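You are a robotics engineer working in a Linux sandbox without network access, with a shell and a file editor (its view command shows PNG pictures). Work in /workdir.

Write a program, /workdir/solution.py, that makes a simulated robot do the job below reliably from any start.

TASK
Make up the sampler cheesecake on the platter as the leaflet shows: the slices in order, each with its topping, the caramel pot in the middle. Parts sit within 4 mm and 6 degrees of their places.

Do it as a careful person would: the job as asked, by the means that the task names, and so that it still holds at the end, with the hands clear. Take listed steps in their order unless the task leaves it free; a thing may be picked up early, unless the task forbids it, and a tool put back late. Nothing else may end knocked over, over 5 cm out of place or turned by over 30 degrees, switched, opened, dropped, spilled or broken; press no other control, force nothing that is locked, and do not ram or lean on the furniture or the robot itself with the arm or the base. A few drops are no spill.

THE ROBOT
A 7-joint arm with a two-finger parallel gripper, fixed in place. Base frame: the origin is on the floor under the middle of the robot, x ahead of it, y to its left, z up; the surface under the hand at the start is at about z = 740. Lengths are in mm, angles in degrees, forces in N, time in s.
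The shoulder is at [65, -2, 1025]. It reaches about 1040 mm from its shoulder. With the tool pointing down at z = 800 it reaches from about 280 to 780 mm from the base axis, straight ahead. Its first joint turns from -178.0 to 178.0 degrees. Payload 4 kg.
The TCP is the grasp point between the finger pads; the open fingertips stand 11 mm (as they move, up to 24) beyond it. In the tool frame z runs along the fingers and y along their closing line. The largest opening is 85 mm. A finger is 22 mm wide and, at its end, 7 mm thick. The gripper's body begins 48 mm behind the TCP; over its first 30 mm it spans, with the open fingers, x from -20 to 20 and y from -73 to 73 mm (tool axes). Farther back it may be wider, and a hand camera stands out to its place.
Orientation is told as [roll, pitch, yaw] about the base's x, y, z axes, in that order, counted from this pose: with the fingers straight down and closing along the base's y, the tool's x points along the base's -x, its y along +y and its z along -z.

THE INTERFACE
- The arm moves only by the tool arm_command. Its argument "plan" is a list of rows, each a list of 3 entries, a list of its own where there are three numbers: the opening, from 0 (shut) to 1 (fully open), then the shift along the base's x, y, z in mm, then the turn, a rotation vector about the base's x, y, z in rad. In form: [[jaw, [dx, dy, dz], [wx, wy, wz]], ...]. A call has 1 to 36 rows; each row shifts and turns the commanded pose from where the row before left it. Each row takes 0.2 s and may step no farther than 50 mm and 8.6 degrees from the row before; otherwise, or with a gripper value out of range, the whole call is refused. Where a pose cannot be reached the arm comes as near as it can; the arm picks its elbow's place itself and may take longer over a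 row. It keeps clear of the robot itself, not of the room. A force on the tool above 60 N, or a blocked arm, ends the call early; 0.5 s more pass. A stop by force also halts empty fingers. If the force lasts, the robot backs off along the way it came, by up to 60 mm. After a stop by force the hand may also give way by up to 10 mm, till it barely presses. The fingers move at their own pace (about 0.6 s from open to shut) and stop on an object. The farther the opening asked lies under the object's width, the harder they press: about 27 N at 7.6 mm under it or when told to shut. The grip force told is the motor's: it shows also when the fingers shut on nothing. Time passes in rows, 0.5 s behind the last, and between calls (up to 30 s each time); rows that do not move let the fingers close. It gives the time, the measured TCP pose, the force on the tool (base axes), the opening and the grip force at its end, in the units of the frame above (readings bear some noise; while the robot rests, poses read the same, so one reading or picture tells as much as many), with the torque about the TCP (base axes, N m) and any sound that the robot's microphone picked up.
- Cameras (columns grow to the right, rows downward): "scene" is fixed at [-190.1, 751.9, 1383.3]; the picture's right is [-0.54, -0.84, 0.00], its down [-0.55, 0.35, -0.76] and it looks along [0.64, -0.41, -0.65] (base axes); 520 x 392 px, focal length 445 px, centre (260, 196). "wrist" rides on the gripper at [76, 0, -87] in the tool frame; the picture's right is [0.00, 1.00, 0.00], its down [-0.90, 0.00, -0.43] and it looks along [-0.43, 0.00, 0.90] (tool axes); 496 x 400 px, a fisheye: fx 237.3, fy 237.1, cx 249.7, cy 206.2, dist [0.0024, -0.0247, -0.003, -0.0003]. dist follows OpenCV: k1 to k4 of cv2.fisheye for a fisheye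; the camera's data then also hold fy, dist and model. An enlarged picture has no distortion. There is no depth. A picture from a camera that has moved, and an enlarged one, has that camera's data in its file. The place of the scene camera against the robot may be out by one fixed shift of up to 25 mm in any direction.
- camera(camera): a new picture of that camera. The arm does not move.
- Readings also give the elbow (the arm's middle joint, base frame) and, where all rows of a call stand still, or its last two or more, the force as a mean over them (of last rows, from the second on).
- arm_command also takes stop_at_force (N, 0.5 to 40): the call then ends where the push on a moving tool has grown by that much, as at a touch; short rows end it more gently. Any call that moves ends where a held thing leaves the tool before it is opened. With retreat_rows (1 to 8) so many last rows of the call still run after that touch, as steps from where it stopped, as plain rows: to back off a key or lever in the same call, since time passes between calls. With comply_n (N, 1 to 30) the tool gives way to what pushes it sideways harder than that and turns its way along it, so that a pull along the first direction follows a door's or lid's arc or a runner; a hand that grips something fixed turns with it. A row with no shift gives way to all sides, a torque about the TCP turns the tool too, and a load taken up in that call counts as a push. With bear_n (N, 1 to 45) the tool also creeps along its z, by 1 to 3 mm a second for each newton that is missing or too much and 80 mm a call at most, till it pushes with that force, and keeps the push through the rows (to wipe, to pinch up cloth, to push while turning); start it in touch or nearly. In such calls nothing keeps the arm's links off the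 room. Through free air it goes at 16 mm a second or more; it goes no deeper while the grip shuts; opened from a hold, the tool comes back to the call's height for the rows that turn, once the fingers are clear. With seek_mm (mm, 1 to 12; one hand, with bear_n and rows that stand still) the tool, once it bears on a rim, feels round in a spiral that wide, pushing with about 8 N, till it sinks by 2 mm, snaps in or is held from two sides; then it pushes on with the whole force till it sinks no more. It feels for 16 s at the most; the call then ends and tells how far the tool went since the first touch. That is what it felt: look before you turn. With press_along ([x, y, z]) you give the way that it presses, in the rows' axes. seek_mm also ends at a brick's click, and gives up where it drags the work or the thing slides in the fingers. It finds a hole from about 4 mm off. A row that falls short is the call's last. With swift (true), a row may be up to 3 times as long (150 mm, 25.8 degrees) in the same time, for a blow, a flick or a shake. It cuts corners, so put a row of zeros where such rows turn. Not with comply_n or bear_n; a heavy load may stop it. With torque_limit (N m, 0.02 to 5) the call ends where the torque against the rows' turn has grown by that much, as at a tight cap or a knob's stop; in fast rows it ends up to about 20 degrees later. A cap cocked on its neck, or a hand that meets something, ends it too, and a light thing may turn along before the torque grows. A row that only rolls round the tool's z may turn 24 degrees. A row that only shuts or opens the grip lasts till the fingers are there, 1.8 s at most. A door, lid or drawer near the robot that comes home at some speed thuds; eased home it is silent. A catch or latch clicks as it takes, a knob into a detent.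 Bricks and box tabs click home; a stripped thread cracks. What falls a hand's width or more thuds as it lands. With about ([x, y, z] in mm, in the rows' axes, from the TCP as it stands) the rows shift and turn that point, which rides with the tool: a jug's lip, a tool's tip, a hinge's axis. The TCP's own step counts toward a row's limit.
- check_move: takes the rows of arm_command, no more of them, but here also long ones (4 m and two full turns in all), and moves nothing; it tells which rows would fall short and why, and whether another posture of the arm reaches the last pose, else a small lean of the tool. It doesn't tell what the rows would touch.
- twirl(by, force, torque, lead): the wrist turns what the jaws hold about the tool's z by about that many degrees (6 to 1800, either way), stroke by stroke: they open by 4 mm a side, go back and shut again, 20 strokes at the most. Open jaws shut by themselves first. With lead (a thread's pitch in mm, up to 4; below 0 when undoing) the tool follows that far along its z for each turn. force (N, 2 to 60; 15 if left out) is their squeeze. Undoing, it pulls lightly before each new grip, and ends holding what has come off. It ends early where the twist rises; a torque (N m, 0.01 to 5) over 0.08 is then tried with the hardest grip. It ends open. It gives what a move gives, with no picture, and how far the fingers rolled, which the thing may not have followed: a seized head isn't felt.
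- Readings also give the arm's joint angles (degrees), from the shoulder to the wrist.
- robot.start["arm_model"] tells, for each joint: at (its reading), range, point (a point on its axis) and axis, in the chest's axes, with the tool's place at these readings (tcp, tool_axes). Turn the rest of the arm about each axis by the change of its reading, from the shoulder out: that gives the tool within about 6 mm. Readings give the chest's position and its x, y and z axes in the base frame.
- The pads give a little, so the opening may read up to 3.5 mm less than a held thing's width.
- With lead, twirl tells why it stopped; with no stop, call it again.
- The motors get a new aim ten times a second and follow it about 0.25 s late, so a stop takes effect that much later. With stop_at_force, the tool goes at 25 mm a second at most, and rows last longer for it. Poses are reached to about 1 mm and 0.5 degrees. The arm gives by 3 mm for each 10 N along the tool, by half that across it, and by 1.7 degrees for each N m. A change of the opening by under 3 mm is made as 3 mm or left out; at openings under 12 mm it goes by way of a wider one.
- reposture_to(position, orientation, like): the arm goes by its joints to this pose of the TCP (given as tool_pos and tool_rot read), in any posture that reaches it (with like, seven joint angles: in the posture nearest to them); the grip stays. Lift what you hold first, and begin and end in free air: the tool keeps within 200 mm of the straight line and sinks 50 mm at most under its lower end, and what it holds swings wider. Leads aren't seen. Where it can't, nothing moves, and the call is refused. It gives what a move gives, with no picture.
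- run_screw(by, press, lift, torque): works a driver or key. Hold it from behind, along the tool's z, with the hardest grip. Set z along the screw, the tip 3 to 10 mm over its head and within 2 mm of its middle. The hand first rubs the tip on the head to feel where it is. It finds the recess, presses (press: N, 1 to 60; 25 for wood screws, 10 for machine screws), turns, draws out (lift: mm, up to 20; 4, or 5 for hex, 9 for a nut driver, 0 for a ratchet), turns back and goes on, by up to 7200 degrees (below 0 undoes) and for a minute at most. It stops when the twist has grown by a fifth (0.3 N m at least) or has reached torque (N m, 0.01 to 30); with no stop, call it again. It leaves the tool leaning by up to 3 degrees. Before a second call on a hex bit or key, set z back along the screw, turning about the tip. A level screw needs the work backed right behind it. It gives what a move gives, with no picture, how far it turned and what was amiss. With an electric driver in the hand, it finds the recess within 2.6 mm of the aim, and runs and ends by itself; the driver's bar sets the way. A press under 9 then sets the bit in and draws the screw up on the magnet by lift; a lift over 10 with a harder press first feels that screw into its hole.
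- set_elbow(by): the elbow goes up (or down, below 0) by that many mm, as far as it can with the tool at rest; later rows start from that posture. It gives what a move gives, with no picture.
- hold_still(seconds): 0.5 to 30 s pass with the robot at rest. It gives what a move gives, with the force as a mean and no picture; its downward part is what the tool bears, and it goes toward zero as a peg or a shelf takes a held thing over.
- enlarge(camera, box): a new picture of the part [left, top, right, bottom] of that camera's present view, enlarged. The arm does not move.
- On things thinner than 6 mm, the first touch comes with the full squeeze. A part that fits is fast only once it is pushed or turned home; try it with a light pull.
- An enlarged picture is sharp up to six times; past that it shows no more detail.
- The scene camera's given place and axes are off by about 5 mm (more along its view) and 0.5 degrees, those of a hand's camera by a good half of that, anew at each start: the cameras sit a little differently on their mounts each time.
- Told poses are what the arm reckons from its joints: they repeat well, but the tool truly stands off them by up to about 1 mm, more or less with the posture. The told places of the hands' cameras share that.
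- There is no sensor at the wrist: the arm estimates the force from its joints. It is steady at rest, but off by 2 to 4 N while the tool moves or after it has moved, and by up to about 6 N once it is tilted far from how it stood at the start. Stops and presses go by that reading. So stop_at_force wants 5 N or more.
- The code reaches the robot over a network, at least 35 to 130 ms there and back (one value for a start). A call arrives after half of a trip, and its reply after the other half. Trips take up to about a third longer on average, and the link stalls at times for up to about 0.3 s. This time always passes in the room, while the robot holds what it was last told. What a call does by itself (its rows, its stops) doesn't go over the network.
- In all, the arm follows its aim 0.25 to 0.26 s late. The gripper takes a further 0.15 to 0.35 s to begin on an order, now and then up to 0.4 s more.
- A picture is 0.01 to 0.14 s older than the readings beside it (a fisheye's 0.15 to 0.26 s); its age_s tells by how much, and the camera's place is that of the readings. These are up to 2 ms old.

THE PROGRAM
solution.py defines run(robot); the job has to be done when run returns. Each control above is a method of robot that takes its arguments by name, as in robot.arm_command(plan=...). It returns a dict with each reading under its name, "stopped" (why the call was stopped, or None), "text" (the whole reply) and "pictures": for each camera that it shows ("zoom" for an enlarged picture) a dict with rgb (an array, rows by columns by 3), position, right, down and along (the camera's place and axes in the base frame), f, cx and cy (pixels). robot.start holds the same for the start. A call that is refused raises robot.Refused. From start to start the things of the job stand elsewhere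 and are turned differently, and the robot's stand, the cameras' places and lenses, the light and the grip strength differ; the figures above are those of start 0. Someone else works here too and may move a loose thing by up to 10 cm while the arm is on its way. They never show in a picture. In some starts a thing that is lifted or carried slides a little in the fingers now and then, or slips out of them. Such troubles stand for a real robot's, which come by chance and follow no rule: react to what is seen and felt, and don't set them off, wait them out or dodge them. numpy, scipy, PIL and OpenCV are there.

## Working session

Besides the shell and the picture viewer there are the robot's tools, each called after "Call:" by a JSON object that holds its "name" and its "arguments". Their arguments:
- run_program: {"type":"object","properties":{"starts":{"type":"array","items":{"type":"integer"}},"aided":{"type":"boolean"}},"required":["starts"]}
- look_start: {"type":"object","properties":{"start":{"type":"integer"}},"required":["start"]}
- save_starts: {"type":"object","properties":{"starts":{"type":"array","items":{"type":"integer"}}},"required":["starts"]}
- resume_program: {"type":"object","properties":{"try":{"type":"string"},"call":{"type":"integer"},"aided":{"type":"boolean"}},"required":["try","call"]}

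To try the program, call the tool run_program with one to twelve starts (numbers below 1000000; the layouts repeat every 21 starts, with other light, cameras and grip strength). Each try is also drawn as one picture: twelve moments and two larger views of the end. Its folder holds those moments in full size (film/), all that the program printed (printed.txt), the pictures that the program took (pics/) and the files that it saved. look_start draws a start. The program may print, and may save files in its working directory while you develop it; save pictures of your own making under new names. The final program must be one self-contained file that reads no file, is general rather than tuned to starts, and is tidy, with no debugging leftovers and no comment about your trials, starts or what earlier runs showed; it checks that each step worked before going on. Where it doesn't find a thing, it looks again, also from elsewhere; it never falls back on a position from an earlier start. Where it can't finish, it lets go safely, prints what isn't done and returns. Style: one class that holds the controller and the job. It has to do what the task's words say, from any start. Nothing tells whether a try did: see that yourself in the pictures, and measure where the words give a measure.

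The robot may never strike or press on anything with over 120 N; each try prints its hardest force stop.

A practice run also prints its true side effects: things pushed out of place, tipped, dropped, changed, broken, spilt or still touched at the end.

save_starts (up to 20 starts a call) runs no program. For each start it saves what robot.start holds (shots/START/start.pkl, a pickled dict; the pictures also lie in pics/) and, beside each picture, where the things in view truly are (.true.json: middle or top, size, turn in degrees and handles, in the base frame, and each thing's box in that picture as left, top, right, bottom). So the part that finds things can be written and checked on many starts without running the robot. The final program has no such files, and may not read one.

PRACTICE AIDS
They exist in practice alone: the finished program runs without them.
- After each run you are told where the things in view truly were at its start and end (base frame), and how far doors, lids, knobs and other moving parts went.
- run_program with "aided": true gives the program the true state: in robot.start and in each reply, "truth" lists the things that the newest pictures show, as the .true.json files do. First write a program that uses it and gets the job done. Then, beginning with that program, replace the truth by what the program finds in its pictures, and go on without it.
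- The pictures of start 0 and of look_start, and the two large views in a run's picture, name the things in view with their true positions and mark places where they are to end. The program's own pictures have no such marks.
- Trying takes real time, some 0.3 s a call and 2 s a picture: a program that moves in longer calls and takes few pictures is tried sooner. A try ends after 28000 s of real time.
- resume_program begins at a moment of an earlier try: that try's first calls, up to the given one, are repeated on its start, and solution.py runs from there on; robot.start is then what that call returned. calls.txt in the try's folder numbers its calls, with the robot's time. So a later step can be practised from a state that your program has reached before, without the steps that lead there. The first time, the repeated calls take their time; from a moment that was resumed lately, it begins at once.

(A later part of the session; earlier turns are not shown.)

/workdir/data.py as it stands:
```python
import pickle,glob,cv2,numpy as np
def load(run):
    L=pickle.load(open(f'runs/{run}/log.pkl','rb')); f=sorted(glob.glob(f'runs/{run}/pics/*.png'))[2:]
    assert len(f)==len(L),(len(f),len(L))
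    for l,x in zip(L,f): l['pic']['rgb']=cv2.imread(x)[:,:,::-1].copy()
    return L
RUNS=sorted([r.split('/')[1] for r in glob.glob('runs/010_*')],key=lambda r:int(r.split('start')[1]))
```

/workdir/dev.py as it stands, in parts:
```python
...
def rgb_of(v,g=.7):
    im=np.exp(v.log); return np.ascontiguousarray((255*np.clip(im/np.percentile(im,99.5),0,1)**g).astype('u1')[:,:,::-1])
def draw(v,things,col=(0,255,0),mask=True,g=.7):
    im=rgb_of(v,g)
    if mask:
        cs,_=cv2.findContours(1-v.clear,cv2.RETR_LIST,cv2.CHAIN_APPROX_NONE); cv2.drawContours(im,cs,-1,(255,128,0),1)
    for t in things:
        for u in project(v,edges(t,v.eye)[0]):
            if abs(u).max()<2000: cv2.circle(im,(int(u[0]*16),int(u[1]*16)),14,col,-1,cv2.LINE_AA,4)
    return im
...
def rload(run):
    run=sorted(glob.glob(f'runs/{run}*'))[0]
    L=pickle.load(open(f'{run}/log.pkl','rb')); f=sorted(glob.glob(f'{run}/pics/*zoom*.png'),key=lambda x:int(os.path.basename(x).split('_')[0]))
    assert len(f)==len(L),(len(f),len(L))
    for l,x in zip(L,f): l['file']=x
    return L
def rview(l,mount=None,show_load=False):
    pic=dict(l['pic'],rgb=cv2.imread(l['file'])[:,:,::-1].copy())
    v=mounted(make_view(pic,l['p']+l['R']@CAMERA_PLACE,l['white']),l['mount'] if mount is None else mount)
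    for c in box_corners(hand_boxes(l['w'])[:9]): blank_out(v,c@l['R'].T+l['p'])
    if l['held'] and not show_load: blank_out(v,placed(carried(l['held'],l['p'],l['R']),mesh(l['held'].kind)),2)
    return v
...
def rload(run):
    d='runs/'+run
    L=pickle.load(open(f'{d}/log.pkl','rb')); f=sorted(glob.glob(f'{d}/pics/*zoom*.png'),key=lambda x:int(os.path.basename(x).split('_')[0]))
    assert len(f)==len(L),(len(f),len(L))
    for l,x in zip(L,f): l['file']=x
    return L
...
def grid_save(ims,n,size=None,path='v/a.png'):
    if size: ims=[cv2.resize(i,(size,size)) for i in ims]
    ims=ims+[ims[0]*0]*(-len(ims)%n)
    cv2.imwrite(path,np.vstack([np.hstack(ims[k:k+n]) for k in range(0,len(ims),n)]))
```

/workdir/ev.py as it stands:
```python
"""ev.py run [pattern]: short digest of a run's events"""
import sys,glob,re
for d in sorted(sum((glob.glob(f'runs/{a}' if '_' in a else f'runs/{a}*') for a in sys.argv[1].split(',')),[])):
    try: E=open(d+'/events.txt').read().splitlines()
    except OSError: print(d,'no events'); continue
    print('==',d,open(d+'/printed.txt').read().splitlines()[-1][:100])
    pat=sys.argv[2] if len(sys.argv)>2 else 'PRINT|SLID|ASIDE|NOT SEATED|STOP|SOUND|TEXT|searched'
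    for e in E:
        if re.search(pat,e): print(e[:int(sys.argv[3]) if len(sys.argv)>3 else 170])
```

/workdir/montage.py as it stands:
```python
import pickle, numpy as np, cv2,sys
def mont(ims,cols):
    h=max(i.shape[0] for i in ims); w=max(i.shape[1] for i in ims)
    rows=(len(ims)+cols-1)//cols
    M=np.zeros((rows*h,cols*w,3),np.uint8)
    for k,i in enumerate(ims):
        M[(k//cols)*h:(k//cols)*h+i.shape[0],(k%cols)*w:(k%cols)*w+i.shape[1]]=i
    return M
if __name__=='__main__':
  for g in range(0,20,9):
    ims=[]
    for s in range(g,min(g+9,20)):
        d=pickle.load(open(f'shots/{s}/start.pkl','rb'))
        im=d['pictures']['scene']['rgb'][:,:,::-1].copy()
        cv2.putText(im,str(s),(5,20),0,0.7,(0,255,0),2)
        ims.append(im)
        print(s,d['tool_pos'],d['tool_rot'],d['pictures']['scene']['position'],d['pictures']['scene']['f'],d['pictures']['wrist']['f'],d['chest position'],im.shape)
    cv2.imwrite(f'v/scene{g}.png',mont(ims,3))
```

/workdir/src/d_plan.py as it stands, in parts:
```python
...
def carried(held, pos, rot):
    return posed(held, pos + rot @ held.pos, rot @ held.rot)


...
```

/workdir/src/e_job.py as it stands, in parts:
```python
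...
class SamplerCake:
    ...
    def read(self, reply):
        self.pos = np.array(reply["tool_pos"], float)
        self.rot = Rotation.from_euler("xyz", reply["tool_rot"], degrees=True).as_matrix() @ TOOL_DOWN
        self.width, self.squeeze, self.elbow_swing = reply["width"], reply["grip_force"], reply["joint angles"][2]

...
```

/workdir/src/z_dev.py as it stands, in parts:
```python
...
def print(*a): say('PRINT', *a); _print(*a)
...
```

```bash
cd /workdir && cp -r src src_bak2 && cat edit.py && cat > t34.py <<'E'
from dev import *
ims=[]
for run in ['023_start22','023_start24','023_start37','023_start7','023_start12']:
    L=rload(run)
    E=open(f'runs/{run}/events.txt').read().splitlines()
    import re
    n=0
    for e in E:
        m=re.match(r'\[\d+ p(\d+) t\d+\] inspect blackberry \[',e)
        if m and n<2:
            n+=1;k=int(m[1]); print(run,e[:140])
            for l in L[k-3:k]:
                im=rgb_of(rview(l),.6); h=im.shape[0]; im=im[h//4:-h//4,im.shape[1]//4:-im.shape[1]//4]; ims.append(im)
grid_save(ims,6,300)
E
python3 t34.py
```

```text
def sub(p,*pairs):
    p='/workdir/src/'+p; s=open(p).read()
    for a,b in pairs:
        assert s.count(a)==1,(p,s.count(a),a); s=s.replace(a,b)
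    open(p,'w').write(s)
def between(p,a,b,new):
    p='/workdir/src/'+p; s=open(p).read(); assert s.count(a)==1,(a,s.count(a)); i=s.index(a); j=s.index(b,i+1) if b else len(s)
    open(p,'w').write(s[:i]+new+s[j:])
023_start22 [127 p55 t225] inspect blackberry [802.2 116.7 739. ] tilt 101 z 740.0 0.78 d=[-0.3  0.3  0.2] tilt 101/101 
023_start22 [133 p58 t234] inspect blackberry [566.3 -17.7 740. ] tilt 102 z 740.0 0.81 d=[0.5 0.3 0.2] tilt 102/101 
023_start24 [109 p49 t198] inspect blackberry [ 338.8 -305.3  740. ] tilt 99 z 740.0 0.81 d=[ 0.1 -0.7  0.3] tilt 99/101 
023_start24 [131 p58 t231] inspect blackberry [ 682.  -391.   748.3] tilt 0 z 750.0 0.68 d=[342.1 -85.4  11.5] tilt 0/101 
023_start37 [145 p64 t321] inspect blackberry [536.8 -10.7 739.3] tilt 54 z 737.7 0.42 d=[ 0.3 -0.2 -0.2] tilt 54/0 
023_start37 [177 p76 t367] inspect blackberry [677.8 -19.3 739. ] tilt 0 z 740.0 0.29 d=[139.8  -7.3   0.5] tilt 0/0 
023_start7 [113 p49 t206] inspect blackberry [630.8  39.5 749.1] tilt 0 z 750.0 0.70 d=[ 0.7 -0.2  0.5] tilt 0/0 
023_start7 [129 p55 t229] inspect blackberry [711.2  56.8 739.1] tilt 0 z 740.0 0.76 d=[80.7 17.4 -9.5] tilt 0/0 
023_start12 [113 p49 t207] inspect blackberry [793.1 138.8 738.4] tilt 97 z 740.0 0.79 d=[112.6 130.4  -0.6] tilt 97/0 
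023_start12 [133 p58 t238] inspect blackberry [682.    6.2 739.5] tilt 0 z 740.0 0.66 d=[-0.1  0.2  0.5] tilt 0/0 
```

View /workdir/v/a.png

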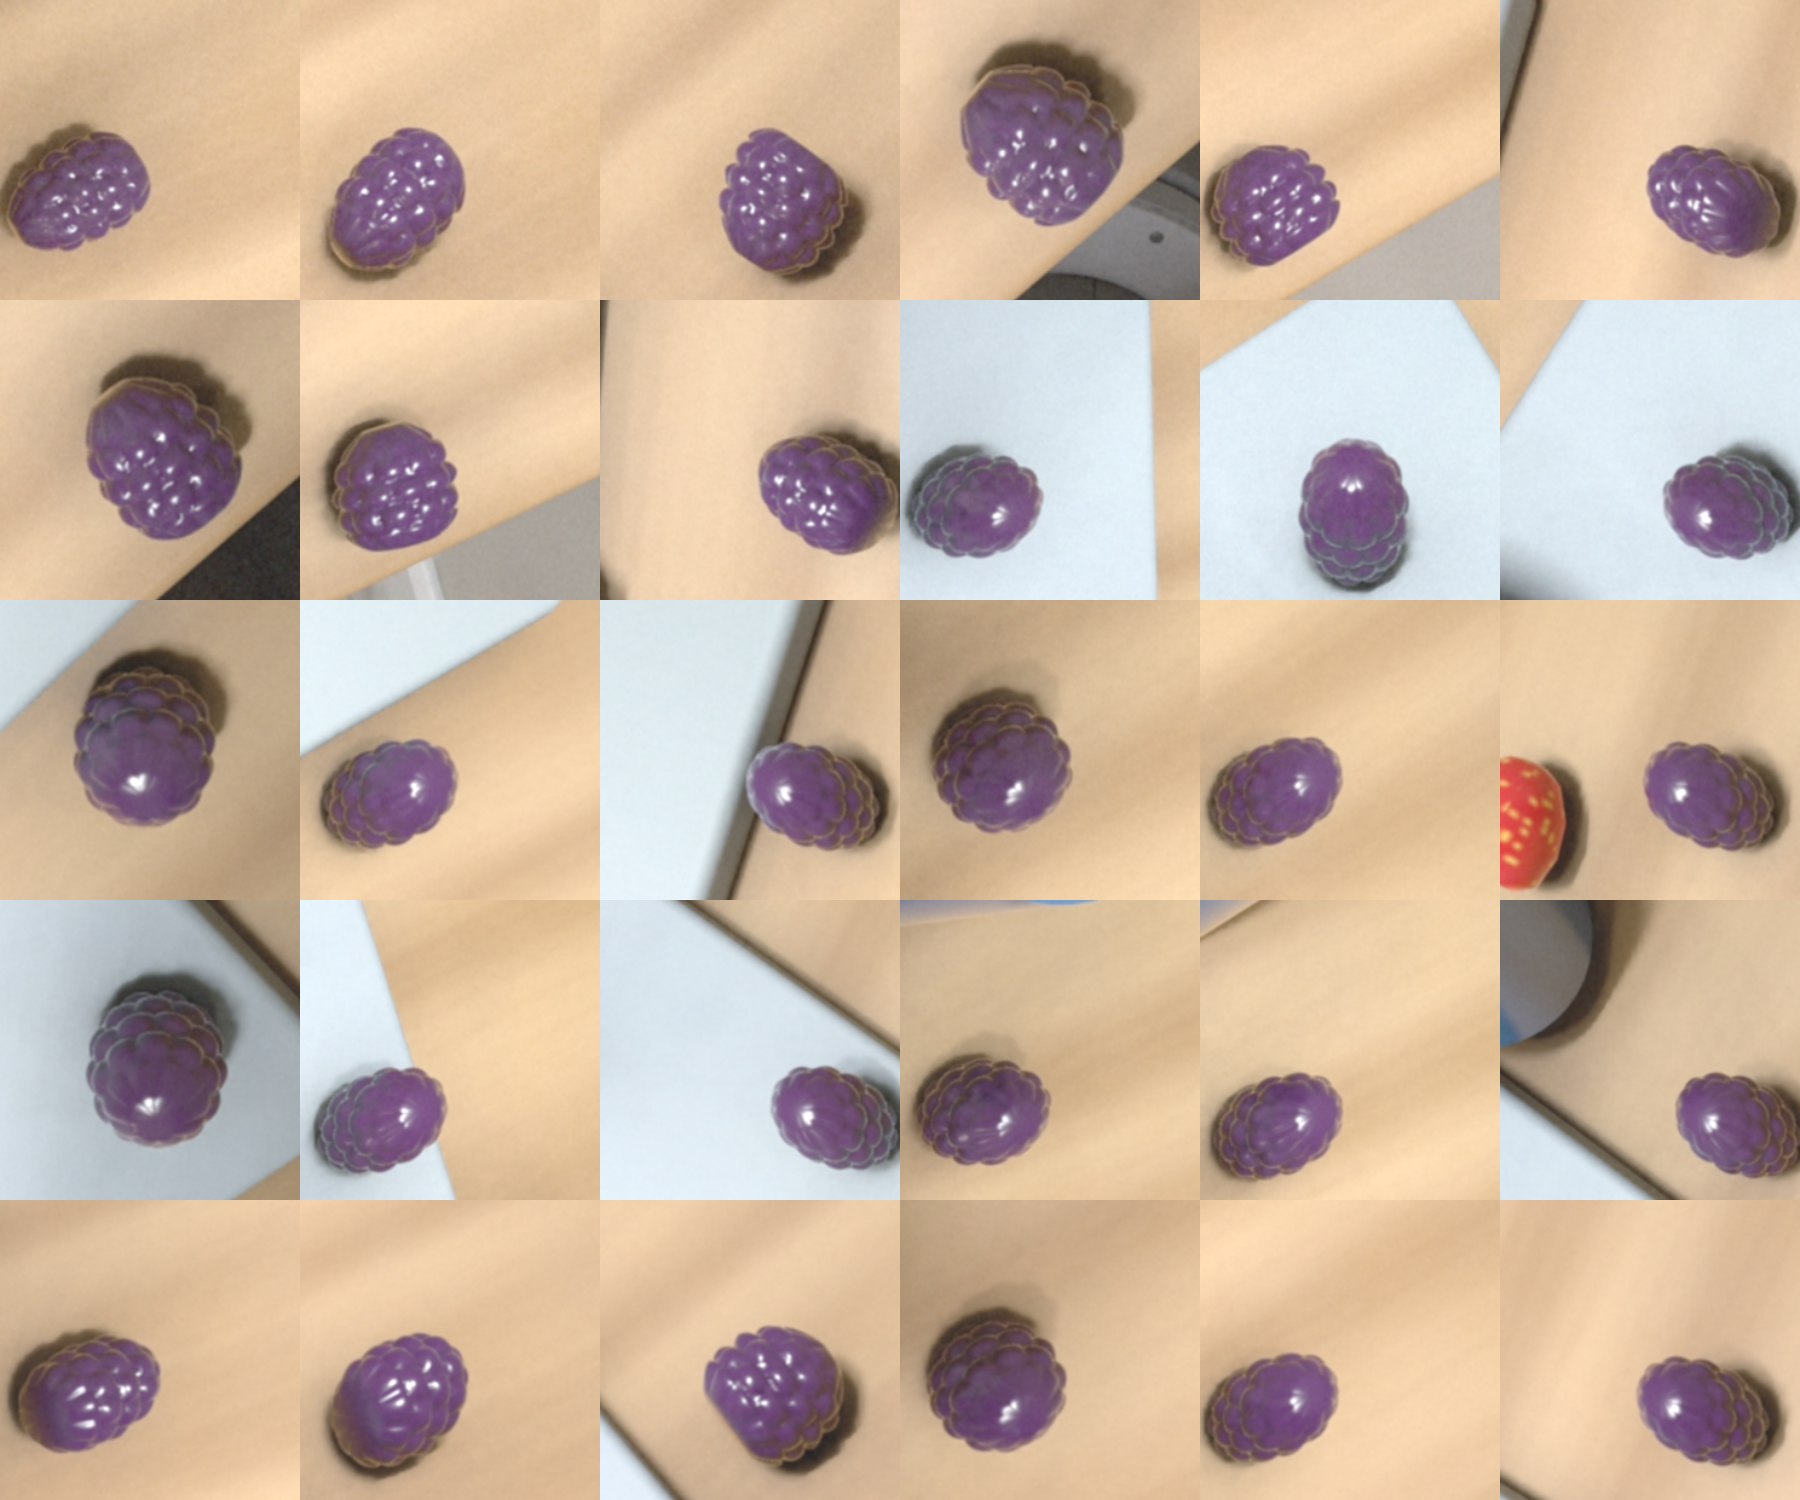

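```bash
cd /workdir && python3 ev.py 023_start24 . 165 | awk 'NR>1' | grep -n -i "blackberry \|PRINT\|STOP\|grip" | grep -v "slice" | tail -62 | cut -c1-175
```

```text
12:[109 p49 t198] inspect blackberry [ 338.8 -305.3  740. ] tilt 99 z 740.0 0.81 d=[ 0.1 -0.7  0.3] tilt 99/101 
15:[131 p58 t231] inspect blackberry [ 682.  -391.   748.3] tilt 0 z 750.0 0.68 d=[342.1 -85.4  11.5] tilt 0/101 
23:[163 p69 t283]    grip 50.0 ['48.8:49.6/1.9', '48.4:49.6/2.8']
31:[180 p74 t316]    grip 50.0 ['48.8:49.6/3.8']
41:[197 p80 t347] STOP stopped in row 2: the held thing left the tool; the commanded pose is now the measured one [-1.8, 0.2, 0.4] 50.0 2.5
42:[197 p80 t347]    grip 50.0 ['48.8:50.0/2.5']
50:[221 p85 t392]    grip 50.0 ['48.8:49.6/2.7']
58:[242 p90 t425]    grip 50.0 ['48.8:50.0/1.2', '48.8:49.6/2.6', '48.4:49.6/3.3']
66:[262 p95 t457]    grip 50.0 ['48.8:50.0/1.2', '48.8:49.6/2.5', '48.4:49.6/2.7']
74:[283 p100 t491]    grip 50.0 ['48.8:50.0/1.1', '48.8:49.6/2.1', '48.4:49.6/3.1']
82:[302 p105 t525]    grip 50.0 ['48.8:50.0/1.0', '48.8:49.6/2.4', '48.4:49.6/3.4']
90:[318 p110 t553]    grip 55.0 ['51.5:54.8/19.7']
92:[320 p110 t556] STOP stopped in row 4: the held thing left the tool; the commanded pose is now the measured one [0.1, 0.2, -0.6] 51.2 0.1
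93:[320 p110 t556] PRINT Looking again, as the arm stopped: stopped in row 4: the held thing left the tool; the commanded pose is now the measured one.
108:[360 p128 t623]    grip 55.0 ['51.5:54.8/19.3']
116:[378 p133 t653]    grip 21.0 ['19.8:20.8/1.7', '19.6:20.8/3.0']
124:[394 p138 t683]    grip 21.0 ['19.8:20.8/2.6', '19.6:20.8/2.8']
131:[417 p144 t730]    grip 21.0 ['19.8:20.8/1.3', '19.6:20.8/2.9']
138:[442 p150 t775]    grip 21.0 ['19.8:20.8/3.2']
146:[453 p154 t795] PRINT Looking again, as something stands beside the strawberry.
165:[493 p172 t863]    grip 21.0 ['19.8:20.8/4.1']
173:[504 p176 t881] PRINT Looking again, as something stands beside the strawberry.
193:[545 p194 t947]    grip 21.0 ['19.8:20.8/3.5']
198:[557 p197 t965] hold blackberry slant 72 pos [-10.5   0.   24.7] polar [423.2 216.6] lean 27
199:[559 p198 t970]    confirm blackberry [ 0.6 -0.2] 0.0 a=0.69 d=[ 0.7 -0.9  0.3] tilt 99/101 
200:[561 p199 t974]    confirm blackberry [ 0.8 -0.5] 0.0 a=0.63 d=[ 1.4 -1.4  0.3] tilt 99/101 
201:[570 p199 t986]    grip 21.0 ['19.8:19.9/1.7', '18.7:22.9/0.6', '19.2:19.1/0.2', '17.9:18.9/1.8', '17.7:18.9/3.1']
204:[578 p200 t1004] STOP stopped in row 1: the held thing left the tool; the commanded pose is now the measured one [-0.5, 1.1, 1.1] 18.5 2.7
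205:[578 p200 t1004] PRINT Looking again, as the arm stopped: stopped in row 1: the held thing left the tool; the commanded pose is now the measured one.
230:[635 p220 t1096] inspect blackberry [ 594.1 -323.8  762.5] tilt 0 z 750.0 0.68 d=[-0.1 -0.1 -0.5] tilt 0/54 
231:[635 p220 t1096] hold blackberry slant 0 pos [ 0.  -0.  30.8] polar [625.3 183.4] lean 0
232:[637 p221 t1104] confirm RAISED the blackberry isn't where it was
233:[637 p221 t1104] PRINT Looking again, as the blackberry isn't where it was.
248:[672 p237 t1156] inspect blackberry [ 591.9 -325.9  749.7] tilt 0 z 750.0 0.67 d=[-0.1 -0.2 -0.5] tilt 0/54 
251:[672 p237 t1156] hold blackberry slant 6 pos [-1.1  0.  30.7] polar [733.7 170.3] lean 6
252:[674 p238 t1162]    confirm blackberry [0.  0.2] 0.0 a=0.65 d=[ 90.1 -64.1  -0.5] tilt 0/54 
253:[676 p239 t1166]    confirm blackberry [-0.1 -0.3] 0.0 a=0.57 d=[ 90.  -64.4  -0.5] tilt 0/54 
254:[679 p239 t1170]    grip 21.0 ['19.8:20.4/0.2', '19.2:20.4/1.7']
259:[695 p244 t1197] inspect blackberry [596.8 130.4 750.5] tilt 0 z 750.0 0.77 d=[  2.5 456.8  -0.5] tilt 0/54 
260:[695 p244 t1197] hold blackberry slant 0 pos [ 0.   0.  30.8] polar [551.  178.2] lean 0
261:[697 p245 t1204]    confirm blackberry [-0.3  0.1] 0.0 a=0.55 d=[  2.2 456.9  -0.5] tilt 0/54 
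262:[699 p246 t1208] confirm RAISED the blackberry isn't where it was
263:[699 p246 t1208] PRINT Looking again, as the blackberry isn't where it was.
278:[734 p262 t1262] inspect blackberry [594.8 130.3 750.1] tilt 0 z 750.0 0.79 d=[  2.4 456.8  -0.5] tilt 0/54 
281:[734 p262 t1262] hold blackberry slant 0 pos [ 0.   0.  30.8] polar [550.9 178.3] lean 0
282:[736 p263 t1270]    confirm blackberry [-0.1  0.1] 0.0 a=0.53 d=[  2.3 456.9  -0.5] tilt 0/54 
283:[738 p264 t1274] confirm RAISED the blackberry isn't where it was
284:[738 p264 t1274] PRINT Looking again, as the blackberry isn't where it was.
285:[739 p264 t1276] PRINT Not in place: blackberry, blackberry, meringue, meringue.
```

```bash
cd /workdir && python3 ev.py 023_start22 . 165 | awk '/SEATED strawberry a/{c++} c>=2' | head -60 | cut -c1-175
```

```text
[435 p149 t750]    SEATED strawberry a=0.78 d=[-0.2 -0.   0.3] tilt 0/0  [-0.8  0.4  0. ] 
[435 p149 t750] hold blackberry slant 72 pos [-10.5   0.   24.7] polar [513.8 232.5] lean 30
[437 p150 t757]    confirm blackberry [-0.1  0.1] 0.0 a=0.67 d=[0.4 0.4 0.2] tilt 102/101 
[439 p151 t760]    confirm blackberry [-0.  -0.4] 0.0 a=0.70 d=[0.4 0.1 0.2] tilt 102/101 
[442 p151 t765] STOP stopped in row 2: the held thing left the tool; the commanded pose is now the measured one [0.2, -0.9, 1.8] 19.2 0.8
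[448 p151 t773]    grip 21.0 ['19.8:20.0/2.3', '18.8:19.2/0.8', '18.0:18.5/0.1', '17.3:18.1/1.9', '16.9:17.8/2.9']
[449 p151 t775]    goal ASIDE [397.9 575.3 752.6] tilt 16 polar [667.3  89.1] lean 57
[454 p152 t786]    in hand  a=0.52 17.8 3.0 d=[-0.2  0.5  0.4] tilt 16/16 
[468 p155 t810] inspect blackberry [397.9 575.3 752.6] tilt 0 z 750.0 0.55 d=[-0.2  0.1  0.5] tilt 0/0 
[468 p155 t810] hold blackberry slant 0 pos [ 0.   0.  30.8] polar [666.9 174.9] lean 0
[470 p156 t818]    confirm blackberry [-0.   0.2] 0.0 a=0.52 d=[-0.3  0.3  0.5] tilt 0/0 
[472 p157 t821]    confirm blackberry [ 0.1 -0.2] 0.0 a=0.48 d=[-0.2  0.1  0.5] tilt 0/0 
[477 p157 t828]    grip 21.0 ['19.8:20.4/2.0', '19.2:20.0/2.3', '18.8:20.0/3.6']
[478 p157 t830]    goal seat polar [620.4 182.2] lean 0
[480 p158 t833]    in hand SLID a=0.47 20.0 3.7 d=[ 0.1 -0.   0.3] tilt 12/1 
[480 p158 t833]    goal seat polar [624.1 212. ] lean 12
[482 p159 t836]    in hand  a=0.49 20.0 3.0 d=[ 0.1 -0.4 -1.1] tilt 0/12 
[483 p160 t836]    confirm blackberry slice [0.2 0.3] -0.2 a=0.71 d=[ 0.2 -0.1 -0.4] tilt 0/0 dyaw 0.1
[495 p164 t854] inspect blackberry [513.2 423.7 787.8] tilt 161 z 783.8 0.55 d=[-0.2 -0.8 -3.3] tilt 161/0 
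[495 p164 t854]    NOT SEATED
[495 p164 t854] hold blackberry None
[495 p164 t854] hold blackberry slant 42 pos [ 2.4 -0.  28. ] polar [739.2 141.4] lean 59
[499 p165 t867]    confirm blackberry [ 0.  -0.1] 0.0 a=0.75 d=[-0.3  0.2  0.2] tilt 101/101 
[501 p166 t871]    confirm blackberry [-0.3  0.4] 0.0 a=0.77 d=[-0.6  0.6  0.2] tilt 101/101 
[504 p166 t875]    grip 21.0 ['19.8:20.4/1.5', '19.2:20.0/3.1']
[505 p166 t877]    goal ASIDE [403.4 572.2 753.6] tilt 16 polar [667.5  91.7] lean 26
[509 p167 t887]    in hand  a=0.71 20.0 2.4 d=[ 0.1 -0.2  1.5] tilt 16/17 
[519 p170 t905] inspect blackberry [403.4 572.2 753.6] tilt 0 z 750.0 0.67 d=[-0.1 -0.2  0.5] tilt 0/0 
[519 p170 t905] hold blackberry slant 0 pos [ 0.   0.  30.8] polar [665.5 174.1] lean 0
[521 p171 t938]    confirm blackberry [-0.3 -0.3] 0.0 a=0.70 d=[-0.4 -0.5  0.5] tilt 0/0 
[523 p172 t942]    confirm blackberry [ 0.1 -0.2] 0.0 a=0.61 d=[-0.4 -0.7  0.5] tilt 0/0 
[526 p172 t946]    grip 21.0 ['19.8:20.4/1.1', '19.2:20.4/2.3']
[527 p172 t948]    goal ASIDE [308.7 495.8 750.5] tilt 0 polar [554.5 176.9] lean 0
[529 p173 t950]    in hand  a=0.66 20.4 2.6 d=[-0.6 -0.5 -0.1] tilt 0/0 
[539 p176 t966] inspect blackberry [308.7 495.8 750.5] tilt 0 z 750.0 0.67 d=[-0.2  0.3  0.5] tilt 0/0 
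[539 p176 t966] hold blackberry slant 0 pos [ 0.   0.  30.8] polar [555.2 178.5] lean 0
[541 p177 t999]    confirm blackberry [-0.1 -0.2] 0.0 a=0.68 d=[-0.3  0.1  0.5] tilt 0/0 
[543 p178 t1003]    confirm blackberry [ 0.  -0.4] 0.0 a=0.62 d=[-0.3 -0.3  0.5] tilt 0/0 
[546 p178 t1007]    grip 21.0 ['19.8:20.4/1.6', '19.2:20.0/2.7']
[547 p178 t1009]    goal ASIDE [400.7 573.8 750.5] tilt 0 polar [667.1 180.7] lean 0
[549 p179 t1012]    in hand  a=0.59 20.0 2.6 d=[-1.  -0.7 -0. ] tilt 0/0 
[559 p182 t1028] inspect blackberry [400.7 573.8 750.5] tilt 0 z 750.0 0.69 d=[-0.8  0.2  0.5] tilt 0/0 
[559 p182 t1028] hold blackberry slant 0 pos [ 0.   0.  30.8] polar [667.4 186. ] lean 0
[561 p183 t1060]    confirm blackberry [-0.4 -0.9] 0.0 a=0.71 d=[-1.2 -0.7  0.5] tilt 0/0 
[563 p184 t1064]    confirm blackberry [0. 0.] 0.0 a=0.58 d=[-1.2 -0.7  0.5] tilt 0/0 
[568 p184 t1071]    grip 21.0 ['19.8:20.4/0.4', '19.2:20.0/1.9', '18.8:20.0/3.2']
[569 p184 t1073]    goal ASIDE [308.7 495.8 750.5] tilt 0 polar [554.3 176.6] lean 0
[571 p185 t1076]    in hand  a=0.71 20.0 3.0 d=[-0.1 -1.2 -0.2] tilt 0/0 
[582 p188 t1093] inspect blackberry [308.7 495.8 750.5] tilt 0 z 750.0 0.73 d=[-0.5 -0.5  0.5] tilt 0/0 
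[582 p188 t1093] PRINT Looking again, as the blackberry won't sit in its place.
[591 p192 t1106] platter [508.8 363.6 740. ] d=[-0.2 -0.4  0.5] tilt 0/0 dyaw 0.0
[591 p192 t1106]    SEATED strawberry slice a=0.70 d=[-0.9 -0.9 -0.4] tilt 0/0 dyaw -0.3 [-0.4 -1.   0. ] -0.3
[591 p192 t1106]    SEATED strawberry slice a=0.65 d=[-1.2 -0.  -0.4] tilt 0/0 dyaw -0.7 [0.6 0.3 0. ] -0.7
[591 p192 t1106]    SEATED lemon slice a=0.76 d=[-0.4  0.1 -0.4] tilt 0/0 dyaw -0.1 [0.  0.3 0. ] -0.1
[591 p192 t1106]    SEATED lemon slice a=0.74 d=[-0.7 -0.3 -0.4] tilt 0/0 dyaw -0.3 [ 0.7 -0.2  0. ] -0.3
[591 p192 t1106]    SEATED chocolate slice a=0.66 d=[-0.4  0.1 -0.4] tilt 0/0 dyaw -0.2 [-0.1  0.3  0. ] -0.2
[591 p192 t1106]    SEATED chocolate slice a=0.61 d=[-0.8  0.3 -0.4] tilt 0/0 dyaw 0.3 [-0.4  0.3  0. ] 0.3
[591 p192 t1106]    SEATED blackberry slice a=0.60 d=[-0.4 -0.5 -0.4] tilt 0/0 dyaw 0.5 [-0.  1.  0.] 0.5
[591 p192 t1106]    SEATED blackberry slice a=0.73 d=[-0.5  0.1 -0.4] tilt 0/0 dyaw -0.4 [-0.2 -0.5  0. ] -0.4
[591 p192 t1106]    SEATED caramel pot a=0.74 no truth [-0.2  0.4  0. ] 
```

```bash
cd /workdir && cat > t35.py <<'E'
from dev import *
ims=[]
for run,ks in [('023_start22',[150,151,152,157,158,166,167,164]),('023_start24',[198,199,218,219,220,221,245,246])]:
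    L=rload(run)
    for k in ks:
        l=L[k-1]; v=rview(l,show_load=True)
        ims.append(draw(v,[carried(l['held'],l['p'],l['R'])] if l['held'] else [],g=.6))
    print([t for t in L[ks[0]]['truth'] if t['name']=='blackberry'])
grid_save(ims,4,450)
E
python3 t35.py; grep -n "" runs/023_start22/trace.txt | awk -F'[(,]' '$2>=438 && $2<=449' | cut -c1-200
```

```text
[{'name': 'blackberry', 'centre': [567.0, -17.0, 750.0], 'size': [21.0, 21.0, 23.0], 'yaw': 133.0, 'tilt': 101, 'foot_top_z': [734.0, 766.0]}, {'name': 'blackberry', 'centre': [801.0, 118.0, 750.0], 'size': [21.0, 21.0, 23.0], 'yaw': -123.0, 'tilt': 101, 'foot_top_z': [736.0, 764.0]}]
[{'name': 'blackberry', 'centre': [341.0, -306.0, 750.0], 'size': [21.0, 21.0, 23.0], 'yaw': 78.0, 'tilt': 101, 'foot_top_z': [736.0, 764.0]}]
273:(438, 760.5, [573.4, -9.1, 768.3], [0.0, -29.0, -128.6], [16.8, 61.1, 14.5, 67.1, 7.4, 74.1, 40.8], [-0.1, -0.4, 1.7], 29.2, 0.1, 5)
274:(440, 761.9, [573.5, -9.0, 768.4], [0.1, -29.0, -128.6], [16.8, 61.1, 14.5, 67.1, 7.4, 74.1, 40.8], [-0.1, -0.4, 1.6], 20.0, 2.3, 2)
275:(441, 763.2, [573.5, -9.0, 768.4], [0.1, -29.0, -128.6], [16.8, 61.1, 14.5, 67.1, 7.4, 74.1, 40.8], [-0.1, -0.4, 1.7], 24.8, 0.0, 2)
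276:(442, 765.2, [573.5, -9.0, 768.4], [0.1, -29.0, -128.6], [16.8, 61.1, 14.5, 67.1, 7.4, 74.1, 40.8], [0.2, -0.9, 1.8], 19.2, 0.8, 2)
277:(443, 766.4, [573.5, -9.0, 768.4], [0.1, -29.0, -128.6], [16.8, 61.1, 14.5, 67.1, 7.4, 74.1, 40.8], [0.0, -0.6, 1.5], 25.2, 0.0, 2)
278:(444, 767.8, [573.5, -9.0, 768.4], [0.1, -29.0, -128.6], [16.8, 61.1, 14.5, 67.1, 7.4, 74.1, 40.8], [0.0, -0.6, 1.5], 18.5, 0.1, 2)
279:(445, 769.0, [573.5, -9.0, 768.4], [0.1, -29.0, -128.6], [16.8, 61.1, 14.5, 67.1, 7.4, 74.1, 40.8], [0.0, -0.6, 1.5], 25.2, 0.0, 2)
280:(446, 770.3, [573.5, -9.0, 768.4], [0.1, -29.0, -128.6], [16.8, 61.1, 14.5, 67.1, 7.4, 74.1, 40.8], [-0.1, -0.6, 1.5], 18.1, 1.9, 2)
281:(447, 771.7, [573.5, -9.0, 768.4], [0.1, -29.0, -128.6], [16.8, 61.1, 14.5, 67.1, 7.4, 74.1, 40.8], [-0.1, -0.7, 1.5], 24.8, 0.1, 2)
282:(448, 773.1, [573.5, -9.0, 768.4], [0.1, -29.0, -128.6], [16.8, 61.1, 14.5, 67.1, 7.4, 74.1, 40.8], [-0.1, -0.6, 1.5], 17.8, 2.9, 2)
283:(449, 775.1, [573.2, -8.8, 828.7], [0.1, -29.0, -128.6], [16.8, 55.9, 14.6, 66.0, 8.2, 80.1, 42.2], [0.2, 0.4, 0.4], 17.8, 2.8, 7)
```

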